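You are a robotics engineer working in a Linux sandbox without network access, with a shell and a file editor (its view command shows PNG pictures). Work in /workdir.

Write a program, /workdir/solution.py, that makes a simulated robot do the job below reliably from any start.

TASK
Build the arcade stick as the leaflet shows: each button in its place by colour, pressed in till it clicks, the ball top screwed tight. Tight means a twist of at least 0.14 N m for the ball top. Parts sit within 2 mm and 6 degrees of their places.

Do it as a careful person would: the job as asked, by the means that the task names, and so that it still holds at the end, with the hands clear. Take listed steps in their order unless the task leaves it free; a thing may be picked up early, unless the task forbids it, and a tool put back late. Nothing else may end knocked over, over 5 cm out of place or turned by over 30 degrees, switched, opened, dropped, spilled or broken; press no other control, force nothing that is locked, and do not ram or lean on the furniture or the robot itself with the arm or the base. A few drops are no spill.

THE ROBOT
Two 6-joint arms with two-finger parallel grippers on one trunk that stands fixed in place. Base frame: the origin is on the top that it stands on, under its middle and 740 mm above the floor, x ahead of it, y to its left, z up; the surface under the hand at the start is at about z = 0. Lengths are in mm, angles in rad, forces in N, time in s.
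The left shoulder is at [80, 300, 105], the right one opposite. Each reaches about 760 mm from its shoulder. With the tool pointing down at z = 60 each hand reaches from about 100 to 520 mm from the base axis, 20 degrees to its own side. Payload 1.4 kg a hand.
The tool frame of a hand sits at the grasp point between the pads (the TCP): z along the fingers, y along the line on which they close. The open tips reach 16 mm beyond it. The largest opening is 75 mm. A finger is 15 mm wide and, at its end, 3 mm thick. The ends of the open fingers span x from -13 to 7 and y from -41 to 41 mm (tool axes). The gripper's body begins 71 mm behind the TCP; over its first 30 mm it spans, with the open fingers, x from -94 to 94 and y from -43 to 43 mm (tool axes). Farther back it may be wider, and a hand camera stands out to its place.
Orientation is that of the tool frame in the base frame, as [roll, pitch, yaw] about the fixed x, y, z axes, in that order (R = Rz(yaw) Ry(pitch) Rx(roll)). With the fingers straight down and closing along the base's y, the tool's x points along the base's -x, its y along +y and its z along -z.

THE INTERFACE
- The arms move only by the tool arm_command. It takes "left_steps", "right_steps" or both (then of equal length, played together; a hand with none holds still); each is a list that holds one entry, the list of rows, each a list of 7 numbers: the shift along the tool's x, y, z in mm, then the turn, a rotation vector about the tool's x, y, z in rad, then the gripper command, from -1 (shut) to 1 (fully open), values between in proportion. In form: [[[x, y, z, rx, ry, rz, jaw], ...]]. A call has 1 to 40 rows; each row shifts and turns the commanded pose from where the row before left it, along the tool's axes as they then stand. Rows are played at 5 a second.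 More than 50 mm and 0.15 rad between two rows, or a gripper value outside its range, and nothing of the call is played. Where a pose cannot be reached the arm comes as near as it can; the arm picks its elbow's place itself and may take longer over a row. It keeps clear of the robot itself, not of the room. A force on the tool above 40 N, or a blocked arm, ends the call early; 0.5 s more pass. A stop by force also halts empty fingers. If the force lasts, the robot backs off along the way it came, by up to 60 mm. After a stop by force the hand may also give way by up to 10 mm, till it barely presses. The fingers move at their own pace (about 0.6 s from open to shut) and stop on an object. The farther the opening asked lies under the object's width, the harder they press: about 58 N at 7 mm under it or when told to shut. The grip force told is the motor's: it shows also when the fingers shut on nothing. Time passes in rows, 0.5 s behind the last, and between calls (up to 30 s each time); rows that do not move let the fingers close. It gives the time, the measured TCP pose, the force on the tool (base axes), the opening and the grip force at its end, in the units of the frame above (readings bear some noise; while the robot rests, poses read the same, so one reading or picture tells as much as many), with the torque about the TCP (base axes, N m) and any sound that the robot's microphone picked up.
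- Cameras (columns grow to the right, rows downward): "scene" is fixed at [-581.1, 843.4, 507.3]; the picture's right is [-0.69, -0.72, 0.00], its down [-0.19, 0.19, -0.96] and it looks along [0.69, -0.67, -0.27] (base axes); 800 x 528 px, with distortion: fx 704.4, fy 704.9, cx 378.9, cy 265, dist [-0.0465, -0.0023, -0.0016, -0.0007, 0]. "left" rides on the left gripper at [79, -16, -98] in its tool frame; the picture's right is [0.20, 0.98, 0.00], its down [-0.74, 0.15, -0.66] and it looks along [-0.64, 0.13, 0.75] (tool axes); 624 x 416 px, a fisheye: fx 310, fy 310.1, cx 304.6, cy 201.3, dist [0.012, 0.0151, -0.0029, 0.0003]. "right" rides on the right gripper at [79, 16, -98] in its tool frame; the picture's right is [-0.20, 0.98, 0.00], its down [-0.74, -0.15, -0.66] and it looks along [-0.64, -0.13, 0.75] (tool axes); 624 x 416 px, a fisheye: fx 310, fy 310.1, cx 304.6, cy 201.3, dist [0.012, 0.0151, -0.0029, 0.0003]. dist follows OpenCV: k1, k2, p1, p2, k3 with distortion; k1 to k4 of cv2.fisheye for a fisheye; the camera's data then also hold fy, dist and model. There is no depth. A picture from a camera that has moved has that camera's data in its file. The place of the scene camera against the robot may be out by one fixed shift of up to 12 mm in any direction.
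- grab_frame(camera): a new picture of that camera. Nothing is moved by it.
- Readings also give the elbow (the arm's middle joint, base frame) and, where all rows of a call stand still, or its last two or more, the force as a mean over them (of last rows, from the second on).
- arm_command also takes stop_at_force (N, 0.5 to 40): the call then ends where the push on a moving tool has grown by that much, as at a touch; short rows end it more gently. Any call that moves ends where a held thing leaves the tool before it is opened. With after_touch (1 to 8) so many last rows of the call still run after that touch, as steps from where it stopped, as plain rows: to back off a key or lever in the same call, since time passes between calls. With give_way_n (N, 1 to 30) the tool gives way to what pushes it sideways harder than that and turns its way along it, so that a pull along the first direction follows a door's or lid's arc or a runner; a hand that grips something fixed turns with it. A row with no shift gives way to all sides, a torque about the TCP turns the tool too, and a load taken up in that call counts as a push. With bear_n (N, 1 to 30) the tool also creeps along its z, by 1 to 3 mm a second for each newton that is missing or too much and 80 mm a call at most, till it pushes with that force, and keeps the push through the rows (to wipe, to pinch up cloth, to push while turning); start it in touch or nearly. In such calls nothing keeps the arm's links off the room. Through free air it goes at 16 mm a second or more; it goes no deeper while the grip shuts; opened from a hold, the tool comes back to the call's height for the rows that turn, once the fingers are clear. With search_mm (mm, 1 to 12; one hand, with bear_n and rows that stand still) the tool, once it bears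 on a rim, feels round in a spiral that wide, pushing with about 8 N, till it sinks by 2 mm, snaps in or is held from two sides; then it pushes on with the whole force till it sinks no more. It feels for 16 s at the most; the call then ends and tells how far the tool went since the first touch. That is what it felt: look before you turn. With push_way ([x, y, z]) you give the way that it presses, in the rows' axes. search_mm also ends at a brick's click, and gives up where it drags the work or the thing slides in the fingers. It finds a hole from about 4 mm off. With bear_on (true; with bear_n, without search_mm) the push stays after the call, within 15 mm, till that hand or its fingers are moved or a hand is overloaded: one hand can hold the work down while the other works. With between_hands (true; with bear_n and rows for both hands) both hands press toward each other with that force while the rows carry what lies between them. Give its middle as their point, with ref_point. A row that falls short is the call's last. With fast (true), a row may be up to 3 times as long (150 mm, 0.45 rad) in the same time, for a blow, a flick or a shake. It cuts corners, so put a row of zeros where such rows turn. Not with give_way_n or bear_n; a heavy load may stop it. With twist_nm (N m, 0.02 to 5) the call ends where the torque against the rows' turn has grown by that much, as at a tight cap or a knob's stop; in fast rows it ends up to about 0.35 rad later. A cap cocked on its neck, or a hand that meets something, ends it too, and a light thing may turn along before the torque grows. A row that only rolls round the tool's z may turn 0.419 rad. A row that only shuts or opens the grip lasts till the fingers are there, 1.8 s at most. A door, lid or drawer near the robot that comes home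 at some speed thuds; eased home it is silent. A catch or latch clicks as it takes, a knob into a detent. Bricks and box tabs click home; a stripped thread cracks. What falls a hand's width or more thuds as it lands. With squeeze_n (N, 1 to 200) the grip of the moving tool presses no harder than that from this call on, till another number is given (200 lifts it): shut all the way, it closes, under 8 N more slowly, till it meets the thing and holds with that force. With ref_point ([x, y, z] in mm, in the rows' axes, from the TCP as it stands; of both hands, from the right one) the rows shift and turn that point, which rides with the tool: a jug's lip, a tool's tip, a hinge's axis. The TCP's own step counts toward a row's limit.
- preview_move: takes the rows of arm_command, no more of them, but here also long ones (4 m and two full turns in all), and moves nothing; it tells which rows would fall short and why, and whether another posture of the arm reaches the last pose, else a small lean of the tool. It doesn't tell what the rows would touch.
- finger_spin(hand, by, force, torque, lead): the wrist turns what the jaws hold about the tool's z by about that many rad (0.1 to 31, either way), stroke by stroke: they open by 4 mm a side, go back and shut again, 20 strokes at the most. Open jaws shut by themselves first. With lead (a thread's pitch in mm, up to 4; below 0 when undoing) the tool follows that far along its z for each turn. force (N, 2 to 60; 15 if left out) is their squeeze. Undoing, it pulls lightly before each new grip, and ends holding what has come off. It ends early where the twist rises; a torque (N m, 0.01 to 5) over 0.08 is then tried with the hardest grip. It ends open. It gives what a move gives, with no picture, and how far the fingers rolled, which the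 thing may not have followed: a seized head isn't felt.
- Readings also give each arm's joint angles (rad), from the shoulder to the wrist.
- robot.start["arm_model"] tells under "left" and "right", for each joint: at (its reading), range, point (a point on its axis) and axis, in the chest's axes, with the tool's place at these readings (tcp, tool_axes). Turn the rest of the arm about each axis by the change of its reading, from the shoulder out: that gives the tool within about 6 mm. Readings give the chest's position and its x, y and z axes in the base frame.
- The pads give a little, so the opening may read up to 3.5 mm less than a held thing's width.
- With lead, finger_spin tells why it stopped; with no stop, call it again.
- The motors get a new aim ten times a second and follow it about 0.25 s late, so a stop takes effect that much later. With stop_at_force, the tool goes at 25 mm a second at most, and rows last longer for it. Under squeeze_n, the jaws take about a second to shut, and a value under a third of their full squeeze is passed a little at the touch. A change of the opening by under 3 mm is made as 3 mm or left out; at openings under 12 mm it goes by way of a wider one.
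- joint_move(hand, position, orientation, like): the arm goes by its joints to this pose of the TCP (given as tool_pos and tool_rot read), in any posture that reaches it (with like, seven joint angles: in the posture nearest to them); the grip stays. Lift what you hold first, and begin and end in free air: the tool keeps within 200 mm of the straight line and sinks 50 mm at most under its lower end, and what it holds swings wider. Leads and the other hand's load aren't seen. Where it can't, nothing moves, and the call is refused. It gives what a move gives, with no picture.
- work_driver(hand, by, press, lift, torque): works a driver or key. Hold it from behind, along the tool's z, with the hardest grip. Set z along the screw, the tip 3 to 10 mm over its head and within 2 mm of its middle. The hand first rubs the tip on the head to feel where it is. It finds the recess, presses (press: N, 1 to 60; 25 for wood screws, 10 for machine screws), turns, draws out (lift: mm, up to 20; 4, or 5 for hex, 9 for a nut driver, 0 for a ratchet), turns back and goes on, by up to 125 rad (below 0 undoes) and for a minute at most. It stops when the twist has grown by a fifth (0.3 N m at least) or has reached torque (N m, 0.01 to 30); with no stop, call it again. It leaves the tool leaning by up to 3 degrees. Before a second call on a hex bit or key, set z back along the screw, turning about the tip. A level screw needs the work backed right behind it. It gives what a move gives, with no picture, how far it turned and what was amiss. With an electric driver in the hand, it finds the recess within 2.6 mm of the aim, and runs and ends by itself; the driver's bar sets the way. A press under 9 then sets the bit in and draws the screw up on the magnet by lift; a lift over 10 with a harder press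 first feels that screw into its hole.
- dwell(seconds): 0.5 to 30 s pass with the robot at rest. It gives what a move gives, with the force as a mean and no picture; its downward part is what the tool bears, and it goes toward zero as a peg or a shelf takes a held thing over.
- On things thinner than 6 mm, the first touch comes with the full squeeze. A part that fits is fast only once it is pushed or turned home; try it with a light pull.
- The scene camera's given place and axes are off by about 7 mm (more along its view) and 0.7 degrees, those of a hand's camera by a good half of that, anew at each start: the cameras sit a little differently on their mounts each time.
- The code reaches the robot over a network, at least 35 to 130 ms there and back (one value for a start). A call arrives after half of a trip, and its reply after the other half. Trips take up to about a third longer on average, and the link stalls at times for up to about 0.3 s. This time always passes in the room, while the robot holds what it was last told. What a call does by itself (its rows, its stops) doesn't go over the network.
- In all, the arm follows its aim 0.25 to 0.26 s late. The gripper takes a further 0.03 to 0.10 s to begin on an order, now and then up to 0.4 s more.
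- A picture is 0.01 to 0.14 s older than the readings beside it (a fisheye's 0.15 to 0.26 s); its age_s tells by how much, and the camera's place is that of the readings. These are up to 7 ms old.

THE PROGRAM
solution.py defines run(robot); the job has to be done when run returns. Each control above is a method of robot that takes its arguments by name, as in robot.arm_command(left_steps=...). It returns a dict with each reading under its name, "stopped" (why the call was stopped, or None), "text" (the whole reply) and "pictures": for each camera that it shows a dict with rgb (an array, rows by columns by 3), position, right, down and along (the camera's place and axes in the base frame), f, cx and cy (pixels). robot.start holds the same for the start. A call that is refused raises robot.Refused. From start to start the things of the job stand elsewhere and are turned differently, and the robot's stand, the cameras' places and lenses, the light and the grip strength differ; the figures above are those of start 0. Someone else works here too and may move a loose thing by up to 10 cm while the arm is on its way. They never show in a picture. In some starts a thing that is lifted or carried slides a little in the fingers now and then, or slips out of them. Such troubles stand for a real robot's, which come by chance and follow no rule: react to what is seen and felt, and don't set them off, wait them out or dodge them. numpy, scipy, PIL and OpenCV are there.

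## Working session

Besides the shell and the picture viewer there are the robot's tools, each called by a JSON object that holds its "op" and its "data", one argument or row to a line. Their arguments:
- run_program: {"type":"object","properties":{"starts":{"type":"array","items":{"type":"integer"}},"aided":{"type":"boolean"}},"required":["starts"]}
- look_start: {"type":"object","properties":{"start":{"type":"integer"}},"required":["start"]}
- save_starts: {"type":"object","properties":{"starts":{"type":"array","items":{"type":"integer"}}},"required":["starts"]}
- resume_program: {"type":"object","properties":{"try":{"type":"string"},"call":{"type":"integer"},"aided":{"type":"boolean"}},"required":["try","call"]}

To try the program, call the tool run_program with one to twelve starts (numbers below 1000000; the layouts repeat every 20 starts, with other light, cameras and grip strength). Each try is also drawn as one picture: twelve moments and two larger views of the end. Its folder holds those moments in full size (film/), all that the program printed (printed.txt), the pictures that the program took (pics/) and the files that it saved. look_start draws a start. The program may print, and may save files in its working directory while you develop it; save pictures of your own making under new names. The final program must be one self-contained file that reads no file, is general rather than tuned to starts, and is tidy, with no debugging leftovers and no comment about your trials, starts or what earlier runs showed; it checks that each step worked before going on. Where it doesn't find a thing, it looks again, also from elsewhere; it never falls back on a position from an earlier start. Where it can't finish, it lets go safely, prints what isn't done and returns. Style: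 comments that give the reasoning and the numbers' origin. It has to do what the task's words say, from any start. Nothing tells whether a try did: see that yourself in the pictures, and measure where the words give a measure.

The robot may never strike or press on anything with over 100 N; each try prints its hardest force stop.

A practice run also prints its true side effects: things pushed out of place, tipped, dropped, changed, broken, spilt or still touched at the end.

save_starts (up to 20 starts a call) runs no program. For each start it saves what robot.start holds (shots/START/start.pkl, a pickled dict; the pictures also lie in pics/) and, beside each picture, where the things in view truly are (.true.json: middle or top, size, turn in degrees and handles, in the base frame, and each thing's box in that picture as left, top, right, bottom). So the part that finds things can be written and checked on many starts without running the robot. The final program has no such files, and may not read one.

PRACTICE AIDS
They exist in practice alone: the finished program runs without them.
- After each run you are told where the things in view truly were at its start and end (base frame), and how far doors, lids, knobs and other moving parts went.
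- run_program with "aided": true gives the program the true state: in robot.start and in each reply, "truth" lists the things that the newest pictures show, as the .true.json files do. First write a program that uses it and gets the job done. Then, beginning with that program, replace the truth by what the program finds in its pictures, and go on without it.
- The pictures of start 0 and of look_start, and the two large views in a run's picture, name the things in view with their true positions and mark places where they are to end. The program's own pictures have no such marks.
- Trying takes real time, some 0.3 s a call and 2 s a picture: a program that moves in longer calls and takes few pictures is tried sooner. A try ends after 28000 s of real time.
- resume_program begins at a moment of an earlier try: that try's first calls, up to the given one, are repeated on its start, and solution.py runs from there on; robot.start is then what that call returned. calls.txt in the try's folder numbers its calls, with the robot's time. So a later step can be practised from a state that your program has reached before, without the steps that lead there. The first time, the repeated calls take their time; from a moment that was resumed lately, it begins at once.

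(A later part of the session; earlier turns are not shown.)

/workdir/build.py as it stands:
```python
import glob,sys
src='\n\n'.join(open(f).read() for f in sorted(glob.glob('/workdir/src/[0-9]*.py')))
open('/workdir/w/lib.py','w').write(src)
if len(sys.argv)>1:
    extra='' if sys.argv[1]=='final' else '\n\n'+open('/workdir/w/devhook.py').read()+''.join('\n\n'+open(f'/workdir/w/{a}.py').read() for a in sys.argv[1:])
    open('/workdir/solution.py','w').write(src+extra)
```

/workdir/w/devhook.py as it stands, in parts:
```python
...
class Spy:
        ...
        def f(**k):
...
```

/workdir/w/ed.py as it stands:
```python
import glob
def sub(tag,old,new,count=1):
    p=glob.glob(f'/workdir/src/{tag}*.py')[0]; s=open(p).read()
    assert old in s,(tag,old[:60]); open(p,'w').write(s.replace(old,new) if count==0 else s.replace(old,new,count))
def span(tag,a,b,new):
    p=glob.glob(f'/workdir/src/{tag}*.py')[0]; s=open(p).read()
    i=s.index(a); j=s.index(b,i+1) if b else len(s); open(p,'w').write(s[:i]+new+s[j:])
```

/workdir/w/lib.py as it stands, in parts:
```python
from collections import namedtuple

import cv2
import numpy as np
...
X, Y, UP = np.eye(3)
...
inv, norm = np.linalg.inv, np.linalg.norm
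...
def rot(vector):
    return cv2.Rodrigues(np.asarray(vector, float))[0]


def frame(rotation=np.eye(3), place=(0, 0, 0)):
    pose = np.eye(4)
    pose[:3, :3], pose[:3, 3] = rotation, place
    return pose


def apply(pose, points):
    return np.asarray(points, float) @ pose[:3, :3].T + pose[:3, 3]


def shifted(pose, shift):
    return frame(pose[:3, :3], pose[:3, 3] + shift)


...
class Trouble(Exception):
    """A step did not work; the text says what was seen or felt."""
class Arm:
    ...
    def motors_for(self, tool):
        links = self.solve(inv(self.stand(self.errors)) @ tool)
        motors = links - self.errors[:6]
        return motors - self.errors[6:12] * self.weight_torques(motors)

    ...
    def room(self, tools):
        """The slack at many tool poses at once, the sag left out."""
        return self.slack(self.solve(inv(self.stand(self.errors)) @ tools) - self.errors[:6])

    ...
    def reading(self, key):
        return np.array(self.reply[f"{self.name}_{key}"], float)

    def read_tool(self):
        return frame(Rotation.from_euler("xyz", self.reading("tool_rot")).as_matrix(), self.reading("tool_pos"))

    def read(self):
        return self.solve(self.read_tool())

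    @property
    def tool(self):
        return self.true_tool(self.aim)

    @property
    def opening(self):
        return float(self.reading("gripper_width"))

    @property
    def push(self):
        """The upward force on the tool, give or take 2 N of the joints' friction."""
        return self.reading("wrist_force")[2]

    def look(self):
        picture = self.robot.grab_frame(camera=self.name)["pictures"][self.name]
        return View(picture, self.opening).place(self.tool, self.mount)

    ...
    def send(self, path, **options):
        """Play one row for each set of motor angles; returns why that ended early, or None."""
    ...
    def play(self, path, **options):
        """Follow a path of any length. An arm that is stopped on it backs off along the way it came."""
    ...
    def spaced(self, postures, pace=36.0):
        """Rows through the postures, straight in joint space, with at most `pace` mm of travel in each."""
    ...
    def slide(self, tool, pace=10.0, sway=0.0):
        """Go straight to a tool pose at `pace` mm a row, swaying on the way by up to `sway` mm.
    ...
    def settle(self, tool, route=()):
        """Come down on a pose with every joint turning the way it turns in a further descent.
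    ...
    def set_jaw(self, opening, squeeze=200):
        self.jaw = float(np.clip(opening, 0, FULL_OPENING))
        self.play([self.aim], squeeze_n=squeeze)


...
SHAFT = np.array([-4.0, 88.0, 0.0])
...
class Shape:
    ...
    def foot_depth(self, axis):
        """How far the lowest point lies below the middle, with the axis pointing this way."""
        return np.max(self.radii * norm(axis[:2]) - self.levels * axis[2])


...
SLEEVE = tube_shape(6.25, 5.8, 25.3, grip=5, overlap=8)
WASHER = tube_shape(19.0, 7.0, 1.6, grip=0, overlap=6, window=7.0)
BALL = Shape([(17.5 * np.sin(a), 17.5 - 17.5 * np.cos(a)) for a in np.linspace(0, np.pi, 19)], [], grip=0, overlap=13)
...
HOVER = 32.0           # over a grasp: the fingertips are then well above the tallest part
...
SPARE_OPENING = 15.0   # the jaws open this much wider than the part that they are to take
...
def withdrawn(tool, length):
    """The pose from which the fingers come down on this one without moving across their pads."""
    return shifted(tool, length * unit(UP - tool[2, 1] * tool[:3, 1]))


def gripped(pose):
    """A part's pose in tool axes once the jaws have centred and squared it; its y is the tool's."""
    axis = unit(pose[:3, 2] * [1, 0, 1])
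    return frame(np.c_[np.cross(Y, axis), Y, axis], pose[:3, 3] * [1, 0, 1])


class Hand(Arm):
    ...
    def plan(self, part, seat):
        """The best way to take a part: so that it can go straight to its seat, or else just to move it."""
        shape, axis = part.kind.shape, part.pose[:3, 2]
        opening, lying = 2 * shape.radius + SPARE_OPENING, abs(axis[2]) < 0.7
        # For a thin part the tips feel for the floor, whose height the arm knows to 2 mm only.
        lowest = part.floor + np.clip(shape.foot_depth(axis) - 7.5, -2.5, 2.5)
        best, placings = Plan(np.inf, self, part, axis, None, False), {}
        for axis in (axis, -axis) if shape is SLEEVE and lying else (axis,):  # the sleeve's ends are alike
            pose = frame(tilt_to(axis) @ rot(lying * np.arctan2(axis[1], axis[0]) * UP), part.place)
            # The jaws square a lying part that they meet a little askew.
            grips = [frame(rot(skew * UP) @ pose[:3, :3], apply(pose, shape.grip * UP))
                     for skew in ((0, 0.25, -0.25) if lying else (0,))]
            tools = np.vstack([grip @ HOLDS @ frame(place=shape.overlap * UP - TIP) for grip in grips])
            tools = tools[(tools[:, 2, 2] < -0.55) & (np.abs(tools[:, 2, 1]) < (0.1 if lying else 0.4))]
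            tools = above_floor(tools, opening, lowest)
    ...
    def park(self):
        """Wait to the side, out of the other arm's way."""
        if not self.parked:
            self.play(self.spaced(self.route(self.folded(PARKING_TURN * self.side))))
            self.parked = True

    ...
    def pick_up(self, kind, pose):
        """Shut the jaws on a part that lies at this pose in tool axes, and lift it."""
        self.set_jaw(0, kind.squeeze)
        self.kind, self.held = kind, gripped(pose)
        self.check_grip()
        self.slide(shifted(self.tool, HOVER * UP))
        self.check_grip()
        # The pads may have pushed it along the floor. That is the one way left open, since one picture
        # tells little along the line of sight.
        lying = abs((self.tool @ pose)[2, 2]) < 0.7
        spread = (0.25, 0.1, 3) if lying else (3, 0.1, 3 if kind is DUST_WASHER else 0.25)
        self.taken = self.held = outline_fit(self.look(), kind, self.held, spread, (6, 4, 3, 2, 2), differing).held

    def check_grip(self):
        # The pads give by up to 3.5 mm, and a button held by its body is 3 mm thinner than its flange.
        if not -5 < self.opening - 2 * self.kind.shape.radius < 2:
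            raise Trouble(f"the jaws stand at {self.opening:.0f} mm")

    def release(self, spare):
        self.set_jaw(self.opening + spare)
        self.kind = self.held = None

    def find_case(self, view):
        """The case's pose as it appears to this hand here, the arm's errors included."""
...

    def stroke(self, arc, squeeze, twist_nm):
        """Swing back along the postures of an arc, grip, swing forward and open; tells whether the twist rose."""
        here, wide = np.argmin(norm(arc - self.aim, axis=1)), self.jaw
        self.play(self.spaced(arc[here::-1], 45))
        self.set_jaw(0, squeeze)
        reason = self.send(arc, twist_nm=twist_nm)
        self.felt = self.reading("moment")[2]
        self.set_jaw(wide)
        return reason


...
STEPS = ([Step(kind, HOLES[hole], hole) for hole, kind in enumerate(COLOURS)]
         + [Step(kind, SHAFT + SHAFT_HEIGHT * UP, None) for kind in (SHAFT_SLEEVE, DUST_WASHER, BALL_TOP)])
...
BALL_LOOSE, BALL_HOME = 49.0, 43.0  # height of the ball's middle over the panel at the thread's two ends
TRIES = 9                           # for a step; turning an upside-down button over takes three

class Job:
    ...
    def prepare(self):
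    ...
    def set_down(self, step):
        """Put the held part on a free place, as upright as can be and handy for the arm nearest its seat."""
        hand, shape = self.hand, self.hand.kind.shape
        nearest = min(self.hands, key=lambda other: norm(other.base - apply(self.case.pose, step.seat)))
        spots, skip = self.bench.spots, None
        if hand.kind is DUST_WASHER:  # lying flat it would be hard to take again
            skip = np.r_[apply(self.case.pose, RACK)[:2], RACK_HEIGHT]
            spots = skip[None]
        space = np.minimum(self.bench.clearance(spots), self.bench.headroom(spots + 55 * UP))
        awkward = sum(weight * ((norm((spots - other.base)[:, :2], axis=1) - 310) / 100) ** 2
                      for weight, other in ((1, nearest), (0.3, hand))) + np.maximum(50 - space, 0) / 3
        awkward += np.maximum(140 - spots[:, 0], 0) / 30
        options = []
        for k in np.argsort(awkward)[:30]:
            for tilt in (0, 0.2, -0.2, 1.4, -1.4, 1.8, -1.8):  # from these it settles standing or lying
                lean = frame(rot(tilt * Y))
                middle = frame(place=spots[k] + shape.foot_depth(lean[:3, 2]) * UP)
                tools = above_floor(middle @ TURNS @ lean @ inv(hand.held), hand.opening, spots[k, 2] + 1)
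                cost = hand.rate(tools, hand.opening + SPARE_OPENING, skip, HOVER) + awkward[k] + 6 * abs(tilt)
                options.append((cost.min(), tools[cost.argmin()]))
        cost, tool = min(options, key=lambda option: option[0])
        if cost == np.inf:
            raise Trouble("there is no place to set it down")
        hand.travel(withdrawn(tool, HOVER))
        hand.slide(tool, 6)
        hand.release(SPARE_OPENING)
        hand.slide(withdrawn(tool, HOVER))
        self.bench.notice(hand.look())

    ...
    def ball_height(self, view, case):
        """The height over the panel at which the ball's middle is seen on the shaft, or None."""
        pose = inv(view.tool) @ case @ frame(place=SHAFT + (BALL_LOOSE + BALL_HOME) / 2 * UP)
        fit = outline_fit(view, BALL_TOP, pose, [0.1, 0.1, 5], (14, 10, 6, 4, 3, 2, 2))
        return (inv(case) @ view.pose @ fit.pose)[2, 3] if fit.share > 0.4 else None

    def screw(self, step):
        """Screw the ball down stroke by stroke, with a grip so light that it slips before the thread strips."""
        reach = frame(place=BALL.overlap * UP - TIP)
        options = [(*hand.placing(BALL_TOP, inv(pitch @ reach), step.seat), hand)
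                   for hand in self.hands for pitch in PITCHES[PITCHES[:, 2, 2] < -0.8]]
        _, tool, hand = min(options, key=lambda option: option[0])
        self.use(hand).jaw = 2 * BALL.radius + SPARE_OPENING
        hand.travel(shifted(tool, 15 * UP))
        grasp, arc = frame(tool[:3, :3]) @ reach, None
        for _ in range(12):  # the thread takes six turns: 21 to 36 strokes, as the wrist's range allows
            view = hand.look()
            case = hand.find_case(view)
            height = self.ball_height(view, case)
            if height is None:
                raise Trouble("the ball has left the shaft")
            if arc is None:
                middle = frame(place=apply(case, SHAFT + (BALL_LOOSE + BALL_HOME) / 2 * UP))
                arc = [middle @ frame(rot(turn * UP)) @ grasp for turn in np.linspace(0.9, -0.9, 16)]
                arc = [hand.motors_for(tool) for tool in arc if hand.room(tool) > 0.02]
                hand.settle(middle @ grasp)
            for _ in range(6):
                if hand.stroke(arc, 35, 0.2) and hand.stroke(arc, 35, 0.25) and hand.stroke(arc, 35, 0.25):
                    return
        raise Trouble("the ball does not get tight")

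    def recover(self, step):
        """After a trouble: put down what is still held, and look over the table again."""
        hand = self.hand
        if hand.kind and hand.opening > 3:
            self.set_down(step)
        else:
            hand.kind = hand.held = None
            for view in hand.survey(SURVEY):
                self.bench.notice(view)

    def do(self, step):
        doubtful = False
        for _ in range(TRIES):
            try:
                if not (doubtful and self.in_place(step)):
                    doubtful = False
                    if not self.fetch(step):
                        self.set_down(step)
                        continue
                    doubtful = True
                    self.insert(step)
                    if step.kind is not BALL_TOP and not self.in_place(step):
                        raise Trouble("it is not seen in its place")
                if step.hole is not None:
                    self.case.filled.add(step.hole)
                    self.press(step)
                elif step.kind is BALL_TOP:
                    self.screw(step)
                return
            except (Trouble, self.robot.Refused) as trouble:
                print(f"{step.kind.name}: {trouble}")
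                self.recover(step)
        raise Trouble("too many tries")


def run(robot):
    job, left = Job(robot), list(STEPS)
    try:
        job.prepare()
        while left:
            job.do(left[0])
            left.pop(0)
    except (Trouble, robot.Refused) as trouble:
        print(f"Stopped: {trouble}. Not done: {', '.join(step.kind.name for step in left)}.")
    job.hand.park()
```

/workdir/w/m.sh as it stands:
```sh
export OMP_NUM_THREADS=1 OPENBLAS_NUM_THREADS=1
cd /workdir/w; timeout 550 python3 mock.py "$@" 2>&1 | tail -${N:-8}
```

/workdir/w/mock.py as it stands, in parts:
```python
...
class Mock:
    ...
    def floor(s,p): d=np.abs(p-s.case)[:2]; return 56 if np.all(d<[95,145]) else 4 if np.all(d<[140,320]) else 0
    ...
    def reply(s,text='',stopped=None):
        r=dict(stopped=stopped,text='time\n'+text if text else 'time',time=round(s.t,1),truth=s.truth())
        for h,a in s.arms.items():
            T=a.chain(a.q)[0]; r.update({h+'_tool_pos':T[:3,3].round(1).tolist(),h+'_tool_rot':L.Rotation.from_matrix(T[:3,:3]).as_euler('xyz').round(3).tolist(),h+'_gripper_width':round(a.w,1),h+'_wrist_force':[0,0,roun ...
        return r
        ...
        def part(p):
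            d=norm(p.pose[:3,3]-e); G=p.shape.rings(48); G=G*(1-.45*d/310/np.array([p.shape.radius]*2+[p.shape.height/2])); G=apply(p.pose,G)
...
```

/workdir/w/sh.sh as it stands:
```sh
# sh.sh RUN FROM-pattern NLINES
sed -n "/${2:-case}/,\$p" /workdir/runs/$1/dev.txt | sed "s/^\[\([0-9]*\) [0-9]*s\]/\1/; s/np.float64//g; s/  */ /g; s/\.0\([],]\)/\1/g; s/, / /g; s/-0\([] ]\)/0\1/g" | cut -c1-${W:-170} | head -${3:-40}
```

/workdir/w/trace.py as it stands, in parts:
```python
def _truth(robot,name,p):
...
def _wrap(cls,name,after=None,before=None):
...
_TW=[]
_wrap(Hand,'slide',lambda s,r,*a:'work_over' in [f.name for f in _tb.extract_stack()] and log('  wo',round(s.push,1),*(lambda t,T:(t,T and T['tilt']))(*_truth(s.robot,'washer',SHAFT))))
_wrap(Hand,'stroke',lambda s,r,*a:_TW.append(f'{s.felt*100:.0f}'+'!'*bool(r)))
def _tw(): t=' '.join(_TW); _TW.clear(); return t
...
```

View /workdir/w/o.png

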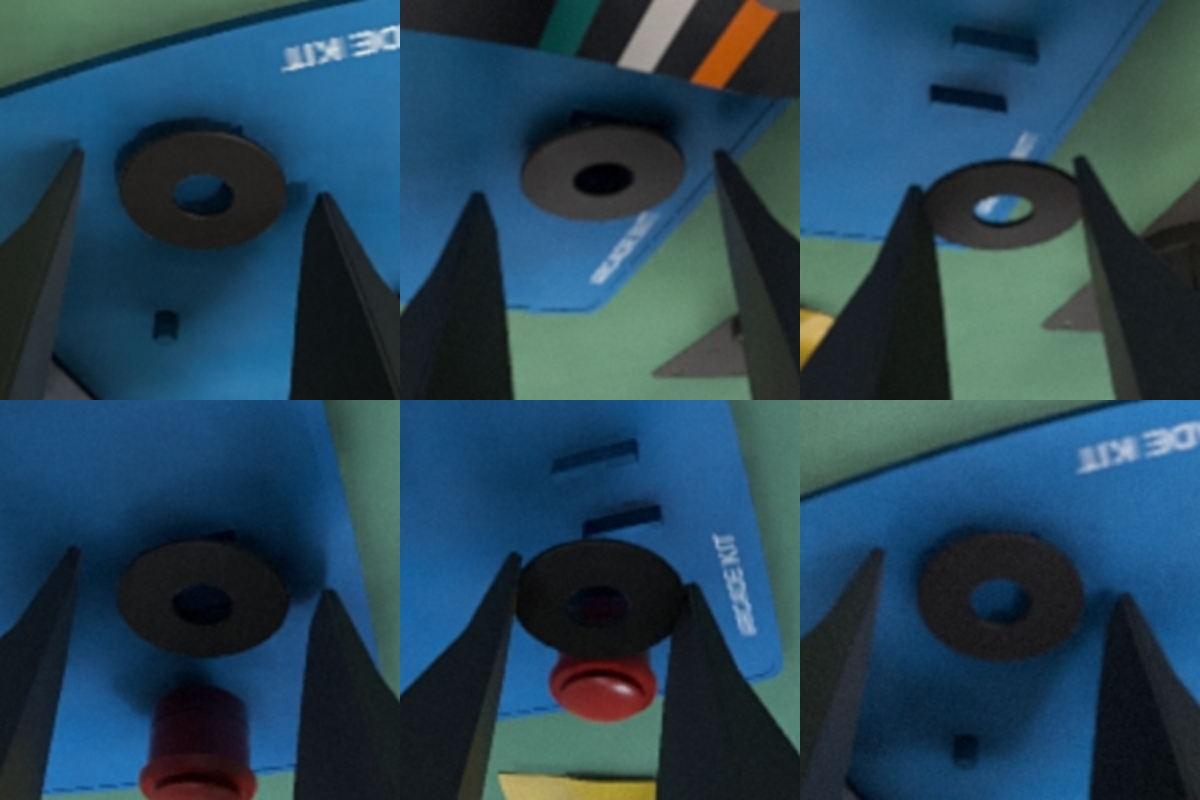

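```bash
cd /workdir/w && cat > e3.py <<'EOF'
from ed import *
sub('50','grip=0, overlap=6, window=7.0','grip=0, overlap=8, window=7.0')
sub('70','''        # For a thin part the tips feel for the floor, whose height the arm knows to 2 mm only.
        lowest = part.floor + np.clip(shape.foot_depth(axis) - 7.5, -2.5, 2.5)
''','''        # For a low part the tips feel for the ground, whose height the arm knows to 2 mm only.
        ground = self.bench.floor(part.place)
        lowest = ground + np.clip(part.floor + shape.foot_depth(axis) - ground - 8, -2.5, 2.5)
''')
span('70','        self.set_jaw(0, kind.squeeze)','        # The pads may have pushed','''        low, wide = self.tool, self.jaw
        self.kind, self.held = kind, gripped(pose)
        try:
            self.set_jaw(0, kind.squeeze)
            self.check_grip()
            self.slide(shifted(low, HOVER * UP))
            self.check_grip()
        except Trouble:  # a poor hold would not last the way, so the part goes back where it lay
            if self.loaded:
                self.slide(low)
            self.release(wide - self.opening)
            self.slide(withdrawn(low, HOVER))
            raise
''')
sub('70','''    def check_grip(self):''','''    @property
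    def loaded(self):
        return self.opening > 3 and self.reading("grasp_force") > 5

    def check_grip(self):''')
span('70','    def stroke(',None,'''    def wind_back(self, arc, squeeze):
        """Swing the open jaws back to the first of an arc's postures, and grip."""
        self.play(self.spaced(arc[np.argmin(norm(arc - self.aim, axis=1))::-1], 45))
        self.set_jaw(0, squeeze)

    def run_down(self, arc):
        """Turn what is between the jaws through an arc; tells whether a rising twist ended that early."""
        self.wind_back(arc, 35)  # the pads then bear 0.4 N m before they slip and walk off
        stopped = self.send(arc, twist_nm=0.2)
        self.release(SPARE_OPENING)
        return bool(stopped)

    def tighten(self, arc, torque):
        """Turn on in small steps till the twist reads this much at rest; tells whether it came to that."""
        self.wind_back(arc, 200)
        for motors in np.linspace(arc[:-1], arc[1:], 2, endpoint=False, axis=1).reshape(-1, 6)[1:]:
            self.play([motors])
            tight = self.reading("moment")[2] >= torque
            if tight:
                break
        self.release(SPARE_OPENING)
        return tight
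''')
span('80','        for _ in range(12):  # the thread','    def recover(','''        for _ in range(12):  # the thread takes six turns: 21 to 36 strokes, as the wrist's range allows
            view = hand.look()
            case = hand.find_case(view)
            height = self.ball_height(view, case)
            if height is None:
                raise Trouble("the ball has left the shaft")
            if arc is None:
                middle = frame(place=apply(case, SHAFT + (BALL_LOOSE + BALL_HOME) / 2 * UP))
                arc = [middle @ frame(rot(turn * UP)) @ grasp for turn in np.linspace(0.9, -0.9, 16)]
                arc = np.array([hand.motors_for(tool) for tool in arc if hand.room(tool) > 0.02])
                hand.settle(middle @ grasp)
            if seated and height < BALL_HOME + 1.5 and hand.tighten(arc, TIGHT):
                return
            seated = any(hand.run_down(arc) for _ in range(6))
        raise Trouble("the ball does not get tight")

''')
sub('80','grasp, arc = frame(tool[:3, :3]) @ reach, None','grasp, arc, seated = frame(tool[:3, :3]) @ reach, None, False')
sub('80','''Screw the ball down stroke by stroke, with a grip so light that it slips before the thread strips.''','''Screw the ball down stroke by stroke till it is both felt and seen to be home, and tighten it.''')
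sub('80','''TRIES = 9 ''','''TIGHT = 0.33                        # N m read: the 0.14 asked for, 0.11 for the wrist's friction, and a margin
TRIES = 9 ''')
sub('80','if hand.kind and hand.opening > 3:','if hand.kind and hand.loaded:')
sub('80','''        doubtful = False
        for _ in range(TRIES):
            try:
''','''        doubtful = troubled = False
        for _ in range(TRIES):
            try:
                if troubled:
                    self.recover(step)
                troubled = False
''')
sub('80','''                print(f"{step.kind.name}: {trouble}")
                self.recover(step)
''','''                print(f"{step.kind.name}: {trouble}")
                troubled = True
''')
span('80','        raise Trouble("too many tries")',None,'''        raise Trouble("too many tries")

    def finish(self, step):
        """Put down what is still held, and take the hands away from the work."""
        with suppress(Trouble, self.robot.Refused):
            if self.hand.kind and self.hand.loaded:
                self.set_down(step)
        with suppress(Trouble, self.robot.Refused):
            self.hand.park()


def run(robot):
    job, done = Job(robot), 0
    try:
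        job.prepare()
        for done, step in enumerate(STEPS):
            job.do(step)
        print("The arcade stick is built.")
    except (Trouble, robot.Refused) as trouble:
        print(f"Stopped: {trouble}. Not done: {', '.join(step.kind.name for step in STEPS[done:])}.")
    job.finish(STEPS[done])
''')
sub('10','from collections import namedtuple\n','from collections import namedtuple\nfrom contextlib import suppress\n')
p='/workdir/w/trace.py'; s=open(p).read()
i=s.index("_wrap(Hand,'stroke'"); j=s.index('\n',i)
s=s[:i]+"""def _snd(s,r,*a,**k):
    st=[f.name for f in _tb.extract_stack()]
    if 'twist_nm' in k or 'tighten' in st and 'wind_back' not in st:
        T=_truth(s.robot,'ball',SHAFT)[1]; _TW.append(f'{s.reading("moment")[2]*100:.0f}'+'!'*bool(r)+(f'@{T.get("yaw",0):.0f}' if T and (r or 'tighten' in st) else ''))
_wrap(Arm,'send',_snd)"""+s[j:]
open(p,'w').write(s)
p='/workdir/w/mock.py'; s=open(p).read()
s=s.replace("h+'_grasp_force':0","h+'_grasp_force':20*bool(a.load)")
open(p,'w').write(s)
EOF
python3 e3.py; cd /workdir && python3 build.py trace && (sh w/m.sh 14 & sh w/m.sh 3 slip; wait)
```

```text
The arcade stick is built.
MOCK 14 undone [] sim 757s pics 160 cpu 45s
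red button: there is no place to set it down
red button: there is no place to set it down
red button: there is no place to set it down
red button: there is no place to set it down
red button: there is no place to set it down
red button: there is no place to set it down
Stopped: too many tries. Not done: red button, purple button, yellow button, teal button, shaft sleeve, dust washer, ball top.
MOCK 3 undone [('sleeve', None), ('washer', None), ('red', None), ('purple', None), ('yellow', None), ('teal', None), ('ball', None)] sim 508s pics 133 cpu 51s
```

```bash
cd /workdir && grep -n TROUBLE runs/m3/dev.txt | head -5;  W=150 sh w/sh.sh m3 "===== red button 6" 32
```

```text
83:[158 25s] TROUBLE in travel the right arm stopped: the held thing left the tool
98:[185 28s] TROUBLE in travel the left arm stopped: the held thing left the tool
122:[224 35s] TROUBLE in fetch it is never where it was last seen
160:[285 43s] TROUBLE in travel the left arm stopped: the held thing left the tool
190:[335 49s] TROUBLE in set_down there is no place to set it down
327 ===== red button 6 t 492.8
328 travel L [361 -6 108] pitch 0.41 roll 0.03 j6 -0.3 slack 0.59
330 meas red b v330 d146 True 1.96 [364 -11 72] tilt 180/180 err [0.8 -0.1 -0.4]
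332 meas red b v332 d127 True 1.95 [364 -10 72] tilt 179/180 err [0.3 0 0]
335 grip 32.4 moved [-0.6 0 0] 0.81 [-3.6 0 5] [0.35 0 0.94] F [0 0 0]
335 NOT DIRECT
335 set_down
335 TROUBLE in set_down there is no place to set it down
335 recover
335 set_down
335 TROUBLE in set_down there is no place to set it down
335 recover
335 set_down
335 TROUBLE in set_down there is no place to set it down
335 recover
335 set_down
335 TROUBLE in set_down there is no place to set it down
335 recover
335 set_down
335 TROUBLE in set_down there is no place to set it down
335 recover
335 set_down
335 TROUBLE in set_down there is no place to set it down
335 recover
335 set_down
335 TROUBLE in set_down there is no place to set it down
335 recover
335 set_down
335 TROUBLE in set_down there is no place to set it down
335 recover
335 set_down
335 TROUBLE in set_down there is no place to set it down
```

```bash
cd /workdir && sed -n 98,124p runs/m3/dev.txt | sed 's/np.float64//g' | cut -c1-130; cd w; python3 - <<'EOF'
from ed import *
sub('80','(0, 0.2, -0.2, 1.4, -1.4, 1.8, -1.8):  # from these it settles standing or lying','(0, 0.2, -0.2, 1.4, -1.4, 1.8, -1.8, 2.05, -2.05, np.pi):  # near its ways to rest')
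EOF
cd ..; python3 build.py trace
```

```text
[185 28s] TROUBLE in travel the left arm stopped: the held thing left the tool
[185 28s]   recover
[197 29s]  travel L [315.0, -128.0, 94.0] pitch 0.40 roll 0.00 j6 0.0 slack 0.39
[199 29s]  in_place False [  49.6 -113.9   16.4]
[199 29s]  meas red b v189 d328 True 1.95 [364.0, -10.0, 72.0] tilt 177/180 err [0.1, -0.3, -0.1]
[200 29s]  travel R [336.0, -171.0, 108.0] pitch 0.76 roll 0.00 j6 -1.0 slack 0.77
[202 30s]  meas red b v202 d144 True 1.74 [344.0, -173.0, 75.0] tilt 102/90 err [-9.5, 1.2, 2.7]
[202 30s]  travel R [350.0, -177.0, 113.0] pitch -0.08 roll 0.00 j6 -0.8 slack 0.24
[204 30s]  meas red b v204 d164 True 1.89 [351.0, -178.0, 73.0] tilt 96/90 err [-0.3, 0.3, 0.3]
[205 31s]  travel L [337.0, -170.0, 107.0] pitch 0.77 roll 0.00 j6 0.5 slack 0.58
[207 31s]  meas red b v207 d136 True 1.68 [343.0, -176.0, 75.0] tilt 101/90 err [-8.5, -1.1, 2.4]
[208 31s]  travel R [350.0, -179.0, 113.0] pitch -0.07 roll 0.00 j6 -0.7 slack 0.24
[210 32s]  meas red b v210 d164 True 1.96 [352.0, -178.0, 72.0] tilt 86/90 err [0.3, 0.4, -0.0]
[210 32s]  travel R [337.0, -170.0, 109.0] pitch 0.80 roll 0.00 j6 -1.1 slack 0.78
[212 32s]  meas red b v212 d142 True 1.72 [343.0, -172.0, 75.0] tilt 101/90 err [-10.1, 1.3, 2.7]
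[212 32s]  travel R [349.0, -177.0, 113.0] pitch -0.06 roll 0.00 j6 -0.8 slack 0.26
[214 33s]  meas red b v214 d165 True 1.95 [352.0, -178.0, 72.0] tilt 90/90 err [0.1, 0.3, -0.1]
[214 33s]  travel R [337.0, -170.0, 108.0] pitch 0.76 roll 0.00 j6 -1.1 slack 0.77
[216 33s]  meas red b v216 d144 True 1.64 [344.0, -173.0, 75.0] tilt 101/90 err [-9.4, 1.5, 2.7]
[216 34s]  travel R [350.0, -177.0, 113.0] pitch -0.07 roll 0.00 j6 -0.8 slack 0.25
[218 34s]  meas red b v218 d163 True 1.89 [351.0, -178.0, 73.0] tilt 96/90 err [-0.4, 0.4, 0.8]
[219 34s]  travel L [337.0, -170.0, 108.0] pitch 0.78 roll 0.00 j6 0.5 slack 0.62
[221 35s]  meas red b v221 d136 True 1.74 [343.0, -175.0, 75.0] tilt 101/90 err [-8.7, -1.1, 2.2]
[222 35s]  travel R [350.0, -178.0, 112.0] pitch -0.06 roll 0.00 j6 -0.7 slack 0.24
[224 35s] TROUBLE in fetch it is never where it was last seen
[224 35s]   recover
[237 36s]  meas red b v224 d163 True 1.90 [351.0, -178.0, 72.0] tilt 97/90 err [-0.2, 0.5, 0.1]
```

{"op": "run_program", "data": {
  "starts": [0,2,3,4,5,7,9,10],
  "aided": true
}}

```text
start 0: the program ran to its end; ended at 1010 s after 592 calls; force stops 0; side effects: none; picture: runs/014_start0/film.png
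truly, at the start (base frame, mm): dust washer middle [245.0, 206.0, 12.0], turned -90.0 degrees; teal button middle [497.0, 108.0, 19.0], turned -38.0 degrees; yellow button middle [379.0, -302.0, 20.0], turned 8.0 degrees; red button middle [320.0, 256.0, 20.0], turned 73.0 degrees; purple button middle [305.0, -204.0, 20.0], turned -90.0 degrees; red button middle [451.0, -229.0, 20.0], turned -147.0 degrees; purple button middle [488.0, 242.0, 20.0], turned 60.0 degrees; yellow button middle [240.0, -348.0, 18.0], turned -6.0 degrees; teal button middle [403.0, 187.0, 20.0], turned 64.0 degrees; small white button middle [388.0, 244.0, 20.0], turned -18.0 degrees; small white button middle [547.0, -372.0, 16.0], turned -42.0 degrees; ball top middle [370.0, -204.0, 21.0], turned -90.0 degrees; microfibre cloth middle [335.0, 462.0, 15.0], its own corners [[419.0, 430.0, 9.0], [357.0, 485.0, 1.0], [215.0, 510.0, 1.0], [357.0, 359.0, 1.0]], 26% lying open; arcade stick case middle [350.0, -14.0, 48.0], turned -90.0 degrees; arcade kit mat middle [350.0, -14.0, 7.0], turned -90.0 degrees; arcade stick leaflet middle [625.0, -14.0, 133.0], turned -90.0 degrees
truly, at the end (base frame, mm): shaft sleeve middle [346.0, 74.0, 69.0], turned -135.0 degrees; dust washer middle [346.0, 73.0, 57.0], turned -82.0 degrees; teal button middle [319.0, -121.0, 48.0], turned -23.0 degrees; yellow button middle [367.0, -47.0, 48.0], turned 23.0 degrees; red button middle [367.0, -84.0, 48.0], turned 44.0 degrees; purple button middle [326.0, -47.0, 48.0], turned -136.0 degrees; red button middle [313.0, -10.0, 48.0], turned -117.0 degrees; purple button middle [360.0, -121.0, 48.0], turned 15.0 degrees; yellow button middle [326.0, -84.0, 48.0], turned 130.0 degrees; teal button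 middle [354.0, -10.0, 48.0], turned 35.0 degrees; small white button middle [416.0, 8.0, 48.0], turned -48.0 degrees; small white button middle [416.0, -30.0, 48.0], turned -12.0 degrees; ball top middle [346.0, 74.0, 99.0], turned -134.0 degrees; microfibre cloth middle [335.0, 462.0, 15.0], its own corners [[419.0, 430.0, 9.0], [357.0, 485.0, 1.0], [215.0, 510.0, 1.0], [357.0, 359.0, 1.0]], 26% lying open; arcade stick case middle [350.0, -14.0, 48.0], turned -90.0 degrees
dust washer: it does not pass the sleeve
The arcade stick is built.

start 2: the program ran to its end; ended at 1546 s after 1128 calls; force stops 0; side effects: none; picture: runs/014_start2/film.png
truly, at the start (base frame, mm): shaft sleeve middle [390.0, 286.0, 17.0], turned -42.0 degrees; dust washer middle [245.0, 206.0, 12.0], turned -90.0 degrees; teal button middle [476.0, 186.0, 20.0], turned 40.0 degrees; yellow button middle [357.0, -311.0, 20.0], turned -76.0 degrees; red button middle [304.0, 314.0, 18.0], turned 28.0 degrees; purple button middle [313.0, -204.0, 20.0], turned -94.0 degrees; red button middle [428.0, -222.0, 20.0], turned -112.0 degrees; purple button middle [486.0, 274.0, 20.0], turned -99.0 degrees; yellow button middle [228.0, -301.0, 20.0], turned -146.0 degrees; teal button middle [345.0, 187.0, 20.0], turned 47.0 degrees; small white button middle [370.0, 241.0, 20.0], turned -90.0 degrees; small white button middle [447.0, -292.0, 20.0], turned 114.0 degrees; ball top middle [370.0, -204.0, 21.0], turned -90.0 degrees; microfibre cloth middle [335.0, 462.0, 15.0], its own corners [[419.0, 430.0, 9.0], [357.0, 485.0, 1.0], [215.0, 510.0, 1.0], [357.0, 359.0, 1.0]], 26% lying open; arcade stick case middle [350.0, -14.0, 48.0], turned -90.0 degrees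; arcade kit mat middle [350.0, -14.0, 7.0], turned -90.0 degrees
truly, at the end (base frame, mm): shaft sleeve middle [346.0, 74.0, 69.0], turned -87.0 degrees; dust washer middle [365.0, 60.0, 57.0], turned -102.0 degrees; teal button middle [354.0, -10.0, 48.0], turned 41.0 degrees; yellow button middle [367.0, -47.0, 48.0], turned -46.0 degrees; red button middle [367.0, -84.0, 48.0], turned -106.0 degrees; purple button middle [326.0, -47.0, 48.0], turned -135.0 degrees; red button middle [313.0, -10.0, 48.0], turned -67.0 degrees; purple button middle [360.0, -121.0, 48.0], turned -157.0 degrees; yellow button middle [326.0, -84.0, 48.0], turned -86.0 degrees; teal button middle [319.0, -121.0, 48.0], turned 2.0 degrees; small white button middle [416.0, 8.0, 48.0], turned -120.0 degrees; small white button middle [416.0, -30.0, 48.0], turned 145.0 degrees; ball top middle [370.0, -204.0, 21.0], turned -90.0 degrees; microfibre cloth middle [335.0, 462.0, 15.0], its own corners [[419.0, 430.0, 9.0], [357.0, 485.0, 1.0], [215.0, 510.0, 1.0], [357.0, 359.0, 1.0]], 26% lying open; arcade stick case middle [350.0, -14.0, 48.0], turned -90.0 degrees
dust washer: it is not seen in its place
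dust washer: none is to be seen where a hand can take it
dust washer: none is to be seen where a hand can take it
dust washer: none is to be seen where a hand can take it
dust washer: none is to be seen where a hand can take it
dust washer: none is to be seen where a hand can take it
dust washer: none is to be seen where a hand can take it
dust washer: none is to be seen where a hand can take it
dust washer: none is to be seen where a hand can take it
Stopped: too many tries. Not done: dust washer, ball top.

start 3: the program ran to its end; ended at 870 s after 533 calls; force stops 0; side effects: none; picture: runs/014_start3/film.png
truly, at the start (base frame, mm): shaft sleeve middle [268.0, 123.0, 17.0], turned -63.0 degrees; dust washer middle [195.0, 156.0, 12.0], turned -90.0 degrees; teal button middle [415.0, 122.0, 20.0], turned 44.0 degrees; yellow button middle [320.0, -319.0, 20.0], turned -90.0 degrees; red button middle [257.0, 273.0, 16.0], turned -3.0 degrees; purple button middle [152.0, -222.0, 18.0], turned -131.0 degrees; red button middle [385.0, -254.0, 20.0], turned -90.0 degrees; purple button middle [427.0, 189.0, 20.0], turned -28.0 degrees; yellow button middle [226.0, -331.0, 20.0], turned -57.0 degrees; teal button middle [315.0, 126.0, 20.0], turned -90.0 degrees; small white button middle [329.0, 210.0, 20.0], turned -23.0 degrees; small white button middle [396.0, -327.0, 20.0], turned 16.0 degrees; ball top middle [320.0, -254.0, 21.0], turned -90.0 degrees; microfibre cloth middle [285.0, 412.0, 15.0], its own corners [[369.0, 380.0, 9.0], [307.0, 435.0, 1.0], [165.0, 460.0, 1.0], [307.0, 309.0, 1.0]], 26% lying open; arcade stick case middle [300.0, -64.0, 48.0], turned -90.0 degrees; arcade stick leaflet middle [562.0,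 -69.0, 133.0], turned -90.0 degrees
truly, at the end (base frame, mm): shaft sleeve middle [295.0, 23.0, 69.0], turned -86.0 degrees; dust washer middle [295.0, 23.0, 57.0], turned -120.0 degrees; teal button middle [269.0, -171.0, 48.0], turned 14.0 degrees; yellow button middle [317.0, -97.0, 48.0], turned -60.0 degrees; red button middle [317.0, -134.0, 48.0], turned -123.0 degrees; purple button middle [276.0, -97.0, 48.0], turned -68.0 degrees; red button middle [263.0, -60.0, 48.0], turned -45.0 degrees; purple button middle [310.0, -171.0, 48.0], turned -69.0 degrees; yellow button middle [276.0, -134.0, 48.0], turned -12.0 degrees; teal button middle [304.0, -60.0, 48.0], turned -135.0 degrees; small white button middle [366.0, -42.0, 48.0], turned -53.0 degrees; small white button middle [366.0, -80.0, 48.0], turned 46.0 degrees; ball top middle [296.0, 24.0, 99.0], turned 15.0 degrees; microfibre cloth middle [285.0, 412.0, 15.0], its own corners [[369.0, 380.0, 9.0], [307.0, 435.0, 1.0], [165.0, 460.0, 1.0], [307.0, 309.0, 1.0]], 26% lying open; arcade stick case middle [300.0, -64.0, 48.0], turned -90.0 degrees; arcade kit mat middle [300.0, -64.0, 7.0], turned -90.0 degrees
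ball top: the ball has left the shaft
The arcade stick is built.

start 4: the program ran to its end; ended at 793 s after 490 calls; force stops 0; side effects: none; picture: runs/014_start4/film.png
truly, at the start (base frame, mm): shaft sleeve middle [416.0, 415.0, 13.0], turned -123.0 degrees; dust washer middle [195.0, 306.0, 12.0], turned -90.0 degrees; teal button middle [437.0, 256.0, 20.0], turned 62.0 degrees; yellow button middle [321.0, -302.0, 16.0], turned 136.0 degrees; red button middle [248.0, 321.0, 20.0], turned -4.0 degrees; purple button middle [255.0, -104.0, 20.0], turned -90.0 degrees; red button middle [385.0, -104.0, 20.0], turned -90.0 degrees; purple button middle [432.0, 330.0, 20.0], turned 153.0 degrees; yellow button middle [185.0, -145.0, 20.0], turned 50.0 degrees; teal button middle [315.0, 276.0, 20.0], turned -90.0 degrees; small white button middle [332.0, 324.0, 20.0], turned 178.0 degrees; small white button middle [414.0, -291.0, 16.0], turned -141.0 degrees; ball top middle [320.0, -104.0, 21.0], turned -90.0 degrees; arcade stick case middle [300.0, 86.0, 48.0], turned -90.0 degrees; arcade stick leaflet middle [581.0, 117.0, 133.0], turned -91.0 degrees; arcade kit mat middle [300.0, 86.0, 7.0], turned -90.0 degrees
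truly, at the end (base frame, mm): shaft sleeve middle [296.0, 174.0, 69.0], turned -176.0 degrees; dust washer middle [297.0, 175.0, 57.0], turned -157.0 degrees; teal button middle [270.0, -21.0, 48.0], turned 0.0 degrees; yellow button middle [318.0, 53.0, 48.0], turned -164.0 degrees; red button middle [264.0, 90.0, 48.0], turned -3.0 degrees; purple button middle [277.0, 53.0, 48.0], turned -74.0 degrees; red button middle [318.0, 16.0, 48.0], turned -48.0 degrees; purple button middle [311.0, -21.0, 48.0], turned 92.0 degrees; yellow button middle [277.0, 16.0, 48.0], turned 65.0 degrees; teal button middle [305.0, 90.0, 48.0], turned -60.0 degrees; small white button middle [367.0, 108.0, 48.0], turned 179.0 degrees; small white button middle [367.0, 70.0, 48.0], turned -96.0 degrees; ball top middle [297.0, 174.0, 99.0], turned -45.0 degrees; microfibre cloth middle [285.0, 562.0, 15.0], its own corners [[369.0, 530.0, 9.0], [307.0, 585.0, 1.0], [165.0, 610.0, 1.0], [307.0, 459.0, 1.0]], 26% lying open; arcade stick case middle [301.0, 86.0, 48.0], turned -90.0 degrees; arcade kit mat middle [300.0, 86.0, 7.0], turned -90.0 degrees
red button: the jaws stand at 0 mm
The arcade stick is built.

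start 5: the program ran to its end; ended at 942 s after 585 calls; force stops 0; side effects: none; picture: runs/014_start5/film.png
truly, at the start (base frame, mm): shaft sleeve middle [232.0, 248.0, 17.0], turned 60.0 degrees; dust washer middle [245.0, 306.0, 12.0], turned -90.0 degrees; teal button middle [430.0, 276.0, 20.0], turned -90.0 degrees; yellow button middle [401.0, -232.0, 20.0], turned 174.0 degrees; red button middle [335.0, 354.0, 20.0], turned -63.0 degrees; purple button middle [305.0, -104.0, 20.0], turned -90.0 degrees; red button middle [435.0, -104.0, 20.0], turned -90.0 degrees; purple button middle [483.0, 367.0, 20.0], turned 64.0 degrees; yellow button middle [277.0, -201.0, 20.0], turned 87.0 degrees; teal button middle [350.0, 287.0, 20.0], turned -30.0 degrees; small white button middle [405.0, 387.0, 20.0], turned -95.0 degrees; small white button middle [523.0, -219.0, 16.0], turned 6.0 degrees; ball top middle [370.0, -104.0, 21.0], turned -90.0 degrees; arcade stick case middle [350.0, 86.0, 48.0], turned -90.0 degrees; arcade stick leaflet middle [624.0, 179.0, 133.0], turned -89.0 degrees; arcade kit mat middle [350.0, 86.0, 7.0], turned -90.0 degrees
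truly, at the end (base frame, mm): shaft sleeve middle [346.0, 173.0, 69.0], turned -33.0 degrees; dust washer middle [345.0, 174.0, 57.0], turned -136.0 degrees; teal button middle [354.0, 89.0, 48.0], turned -105.0 degrees; yellow button middle [367.0, 52.0, 48.0], turned -156.0 degrees; red button middle [313.0, 89.0, 48.0], turned -123.0 degrees; purple button middle [360.0, -22.0, 48.0], turned -75.0 degrees; red button middle [367.0, 15.0, 48.0], turned -60.0 degrees; purple button middle [326.0, 52.0, 48.0], turned 3.0 degrees; yellow button middle [326.0, 15.0, 48.0], turned 103.0 degrees; teal button middle [319.0, -22.0, 48.0], turned -75.0 degrees; small white button middle [416.0, 69.0, 48.0], turned -140.0 degrees; small white button middle [416.0, 107.0, 48.0], turned 37.0 degrees; ball top middle [346.0, 173.0, 99.0], turned -45.0 degrees; microfibre cloth middle [335.0, 562.0, 15.0], its own corners [[419.0, 530.0, 9.0], [357.0, 585.0, 1.0], [215.0, 610.0, 1.0], [357.0, 459.0, 1.0]], 26% lying open; arcade stick case middle [350.0, 85.0, 48.0], turned -90.0 degrees; arcade stick leaflet middle [624.0, 179.0, 133.0], turned -89.0 degrees
ball top: the ball has left the shaft
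The arcade stick is built.

start 7: the program ran to its end; ended at 904 s after 528 calls; force stops 0; side effects: none; picture: runs/014_start7/film.png
truly, at the start (base frame, mm): shaft sleeve middle [484.0, 289.0, 17.0], turned 137.0 degrees; dust washer middle [245.0, 206.0, 12.0], turned -90.0 degrees; teal button middle [430.0, 176.0, 20.0], turned -90.0 degrees; yellow button middle [382.0, -289.0, 20.0], turned -76.0 degrees; red button middle [259.0, 274.0, 20.0], turned 136.0 degrees; purple button middle [305.0, -204.0, 20.0], turned -90.0 degrees; red button middle [474.0, -215.0, 20.0], turned -12.0 degrees; purple button middle [435.0, 241.0, 20.0], turned -90.0 degrees; yellow button middle [268.0, -345.0, 18.0], turned 109.0 degrees; teal button middle [365.0, 176.0, 20.0], turned -90.0 degrees; small white button middle [370.0, 241.0, 20.0], turned -90.0 degrees; small white button middle [472.0, -288.0, 20.0], turned 15.0 degrees; ball top middle [370.0, -204.0, 21.0], turned -90.0 degrees; microfibre cloth middle [335.0, 462.0, 15.0], its own corners [[419.0, 430.0, 9.0], [357.0, 485.0, 1.0], [215.0, 510.0, 1.0], [357.0, 359.0, 1.0]], 26% lying open; arcade stick case middle [350.0, -14.0, 48.0], turned -90.0 degrees; arcade kit mat middle [350.0, -14.0, 7.0], turned -90.0 degrees
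truly, at the end (base frame, mm): shaft sleeve middle [346.0, 74.0, 69.0], turned 84.0 degrees; dust washer middle [346.0, 74.0, 57.0], turned -113.0 degrees; teal button middle [319.0, -121.0, 48.0], turned -134.0 degrees; yellow button middle [368.0, -47.0, 48.0], turned -31.0 degrees; red button middle [368.0, -84.0, 48.0], turned 91.0 degrees; purple button middle [360.0, -121.0, 48.0], turned -75.0 degrees; red button middle [314.0, -10.0, 48.0], turned 4.0 degrees; purple button middle [327.0, -47.0, 48.0], turned -119.0 degrees; yellow button middle [327.0, -84.0, 48.0], turned -146.0 degrees; teal button middle [355.0, -10.0, 48.0], turned -60.0 degrees; small white button middle [417.0, 8.0, 48.0], turned -121.0 degrees; small white button middle [417.0, -30.0, 48.0], turned -4.0 degrees; ball top middle [347.0, 74.0, 99.0], turned -134.0 degrees; microfibre cloth middle [335.0, 462.0, 15.0], its own corners [[419.0, 430.0, 9.0], [357.0, 485.0, 1.0], [215.0, 510.0, 1.0], [357.0, 359.0, 1.0]], 26% lying open; arcade stick case middle [351.0, -14.0, 48.0], turned -90.0 degrees
The arcade stick is built.

start 9: the program ran to its end; ended at 844 s after 500 calls; force stops 0; side effects: none; picture: runs/014_start9/film.png
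truly, at the start (base frame, mm): shaft sleeve middle [390.0, 291.0, 17.0], turned 90.0 degrees; dust washer middle [245.0, 206.0, 12.0], turned -90.0 degrees; teal button middle [430.0, 176.0, 20.0], turned -90.0 degrees; yellow button middle [405.0, -343.0, 18.0], turned 119.0 degrees; red button middle [313.0, 261.0, 20.0], turned 172.0 degrees; purple button middle [305.0, -204.0, 20.0], turned -90.0 degrees; red button middle [435.0, -204.0, 20.0], turned -90.0 degrees; purple button middle [500.0, 231.0, 18.0], turned -137.0 degrees; yellow button middle [314.0, -379.0, 16.0], turned 162.0 degrees; teal button middle [365.0, 176.0, 20.0], turned -90.0 degrees; small white button middle [370.0, 241.0, 20.0], turned -90.0 degrees; small white button middle [432.0, -286.0, 20.0], turned 127.0 degrees; ball top middle [370.0, -204.0, 21.0], turned -90.0 degrees; microfibre cloth middle [335.0, 462.0, 15.0], its own corners [[419.0, 430.0, 9.0], [357.0, 485.0, 1.0], [215.0, 510.0, 1.0], [357.0, 359.0, 1.0]], 26% lying open; arcade stick case middle [350.0, -14.0, 48.0], turned -90.0 degrees; arcade kit mat middle [350.0, -14.0, 7.0], turned -90.0 degrees
truly, at the end (base frame, mm): shaft sleeve middle [346.0, 74.0, 69.0], turned 47.0 degrees; dust washer middle [346.0, 74.0, 57.0], turned -114.0 degrees; teal button middle [354.0, -10.0, 48.0], turned -120.0 degrees; yellow button middle [326.0, -84.0, 48.0], turned -136.0 degrees; red button middle [313.0, -10.0, 48.0], turned 141.0 degrees; purple button middle [326.0, -47.0, 48.0], turned -135.0 degrees; red button middle [367.0, -84.0, 48.0], turned -75.0 degrees; purple button middle [360.0, -121.0, 48.0], turned 162.0 degrees; yellow button middle [367.0, -47.0, 48.0], turned -107.0 degrees; teal button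 middle [319.0, -121.0, 48.0], turned -75.0 degrees; small white button middle [416.0, -30.0, 48.0], turned -120.0 degrees; small white button middle [416.0, 8.0, 48.0], turned 171.0 degrees; ball top middle [346.0, 74.0, 99.0], turned -119.0 degrees; microfibre cloth middle [335.0, 462.0, 15.0], its own corners [[419.0, 430.0, 9.0], [357.0, 485.0, 1.0], [215.0, 510.0, 1.0], [357.0, 359.0, 1.0]], 26% lying open; arcade stick case middle [350.0, -14.0, 48.0], turned -90.0 degrees; arcade kit mat middle [350.0, -14.0, 7.0], turned -90.0 degrees
The arcade stick is built.

start 10: the program ran to its end; ended at 1191 s after 704 calls; force stops 1, the hardest at 46 N; side effects: none; picture: runs/014_start10/film.png
truly, at the start (base frame, mm): shaft sleeve middle [196.0, 152.0, 6.0], turned 86.0 degrees; dust washer middle [245.0, 206.0, 12.0], turned -90.0 degrees; teal button middle [465.0, 166.0, 20.0], turned 50.0 degrees; yellow button middle [373.0, -312.0, 20.0], turned -143.0 degrees; red button middle [283.0, 290.0, 20.0], turned 87.0 degrees; purple button middle [305.0, -204.0, 20.0], turned -90.0 degrees; red button middle [496.0, -233.0, 19.0], turned 144.0 degrees; purple button middle [504.0, 247.0, 18.0], turned -21.0 degrees; yellow button middle [241.0, -320.0, 20.0], turned -107.0 degrees; teal button middle [385.0, 175.0, 20.0], turned 84.0 degrees; small white button middle [385.0, 266.0, 20.0], turned 168.0 degrees; small white button middle [456.0, -364.0, 13.0], turned -85.0 degrees; ball top middle [370.0, -204.0, 21.0], turned -90.0 degrees; microfibre cloth middle [335.0, 462.0, 15.0], its own corners [[419.0, 430.0, 9.0], [357.0, 485.0, 1.0], [215.0, 510.0, 1.0], [357.0, 359.0, 1.0]], 26% lying open; arcade stick case middle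 [350.0, -14.0, 48.0], turned -90.0 degrees; arcade kit mat middle [350.0, -14.0, 7.0], turned -90.0 degrees
truly, at the end (base frame, mm): shaft sleeve middle [347.0, 74.0, 69.0], turned 117.0 degrees; dust washer middle [347.0, 74.0, 57.0], turned -97.0 degrees; teal button middle [320.0, -121.0, 48.0], turned -25.0 degrees; yellow button middle [368.0, -47.0, 48.0], turned -99.0 degrees; red button middle [368.0, -84.0, 48.0], turned 44.0 degrees; purple button middle [361.0, -121.0, 48.0], turned -135.0 degrees; red button middle [314.0, -10.0, 48.0], turned -168.0 degrees; purple button middle [327.0, -47.0, 48.0], turned -69.0 degrees; yellow button middle [327.0, -84.0, 48.0], turned -31.0 degrees; teal button middle [355.0, -10.0, 48.0], turned 130.0 degrees; small white button middle [417.0, 8.0, 48.0], turned 124.0 degrees; small white button middle [417.0, -30.0, 48.0], turned 70.0 degrees; ball top middle [347.0, 74.0, 99.0], turned -161.0 degrees; microfibre cloth middle [335.0, 462.0, 15.0], its own corners [[419.0, 430.0, 9.0], [357.0, 485.0, 1.0], [215.0, 510.0, 1.0], [357.0, 359.0, 1.0]], 26% lying open; arcade stick case middle [351.0, -14.0, 48.0], turned -90.0 degrees
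white button: the right arm stopped: stopped in row 2 (right hand): the force on the tool passed its limit at 46 N (the readings are from after the stop); the commanded pose is now the measured one
ball top: the ball has left the shaft
ball top: the ball has left the shaft
The arcade stick is built.
```

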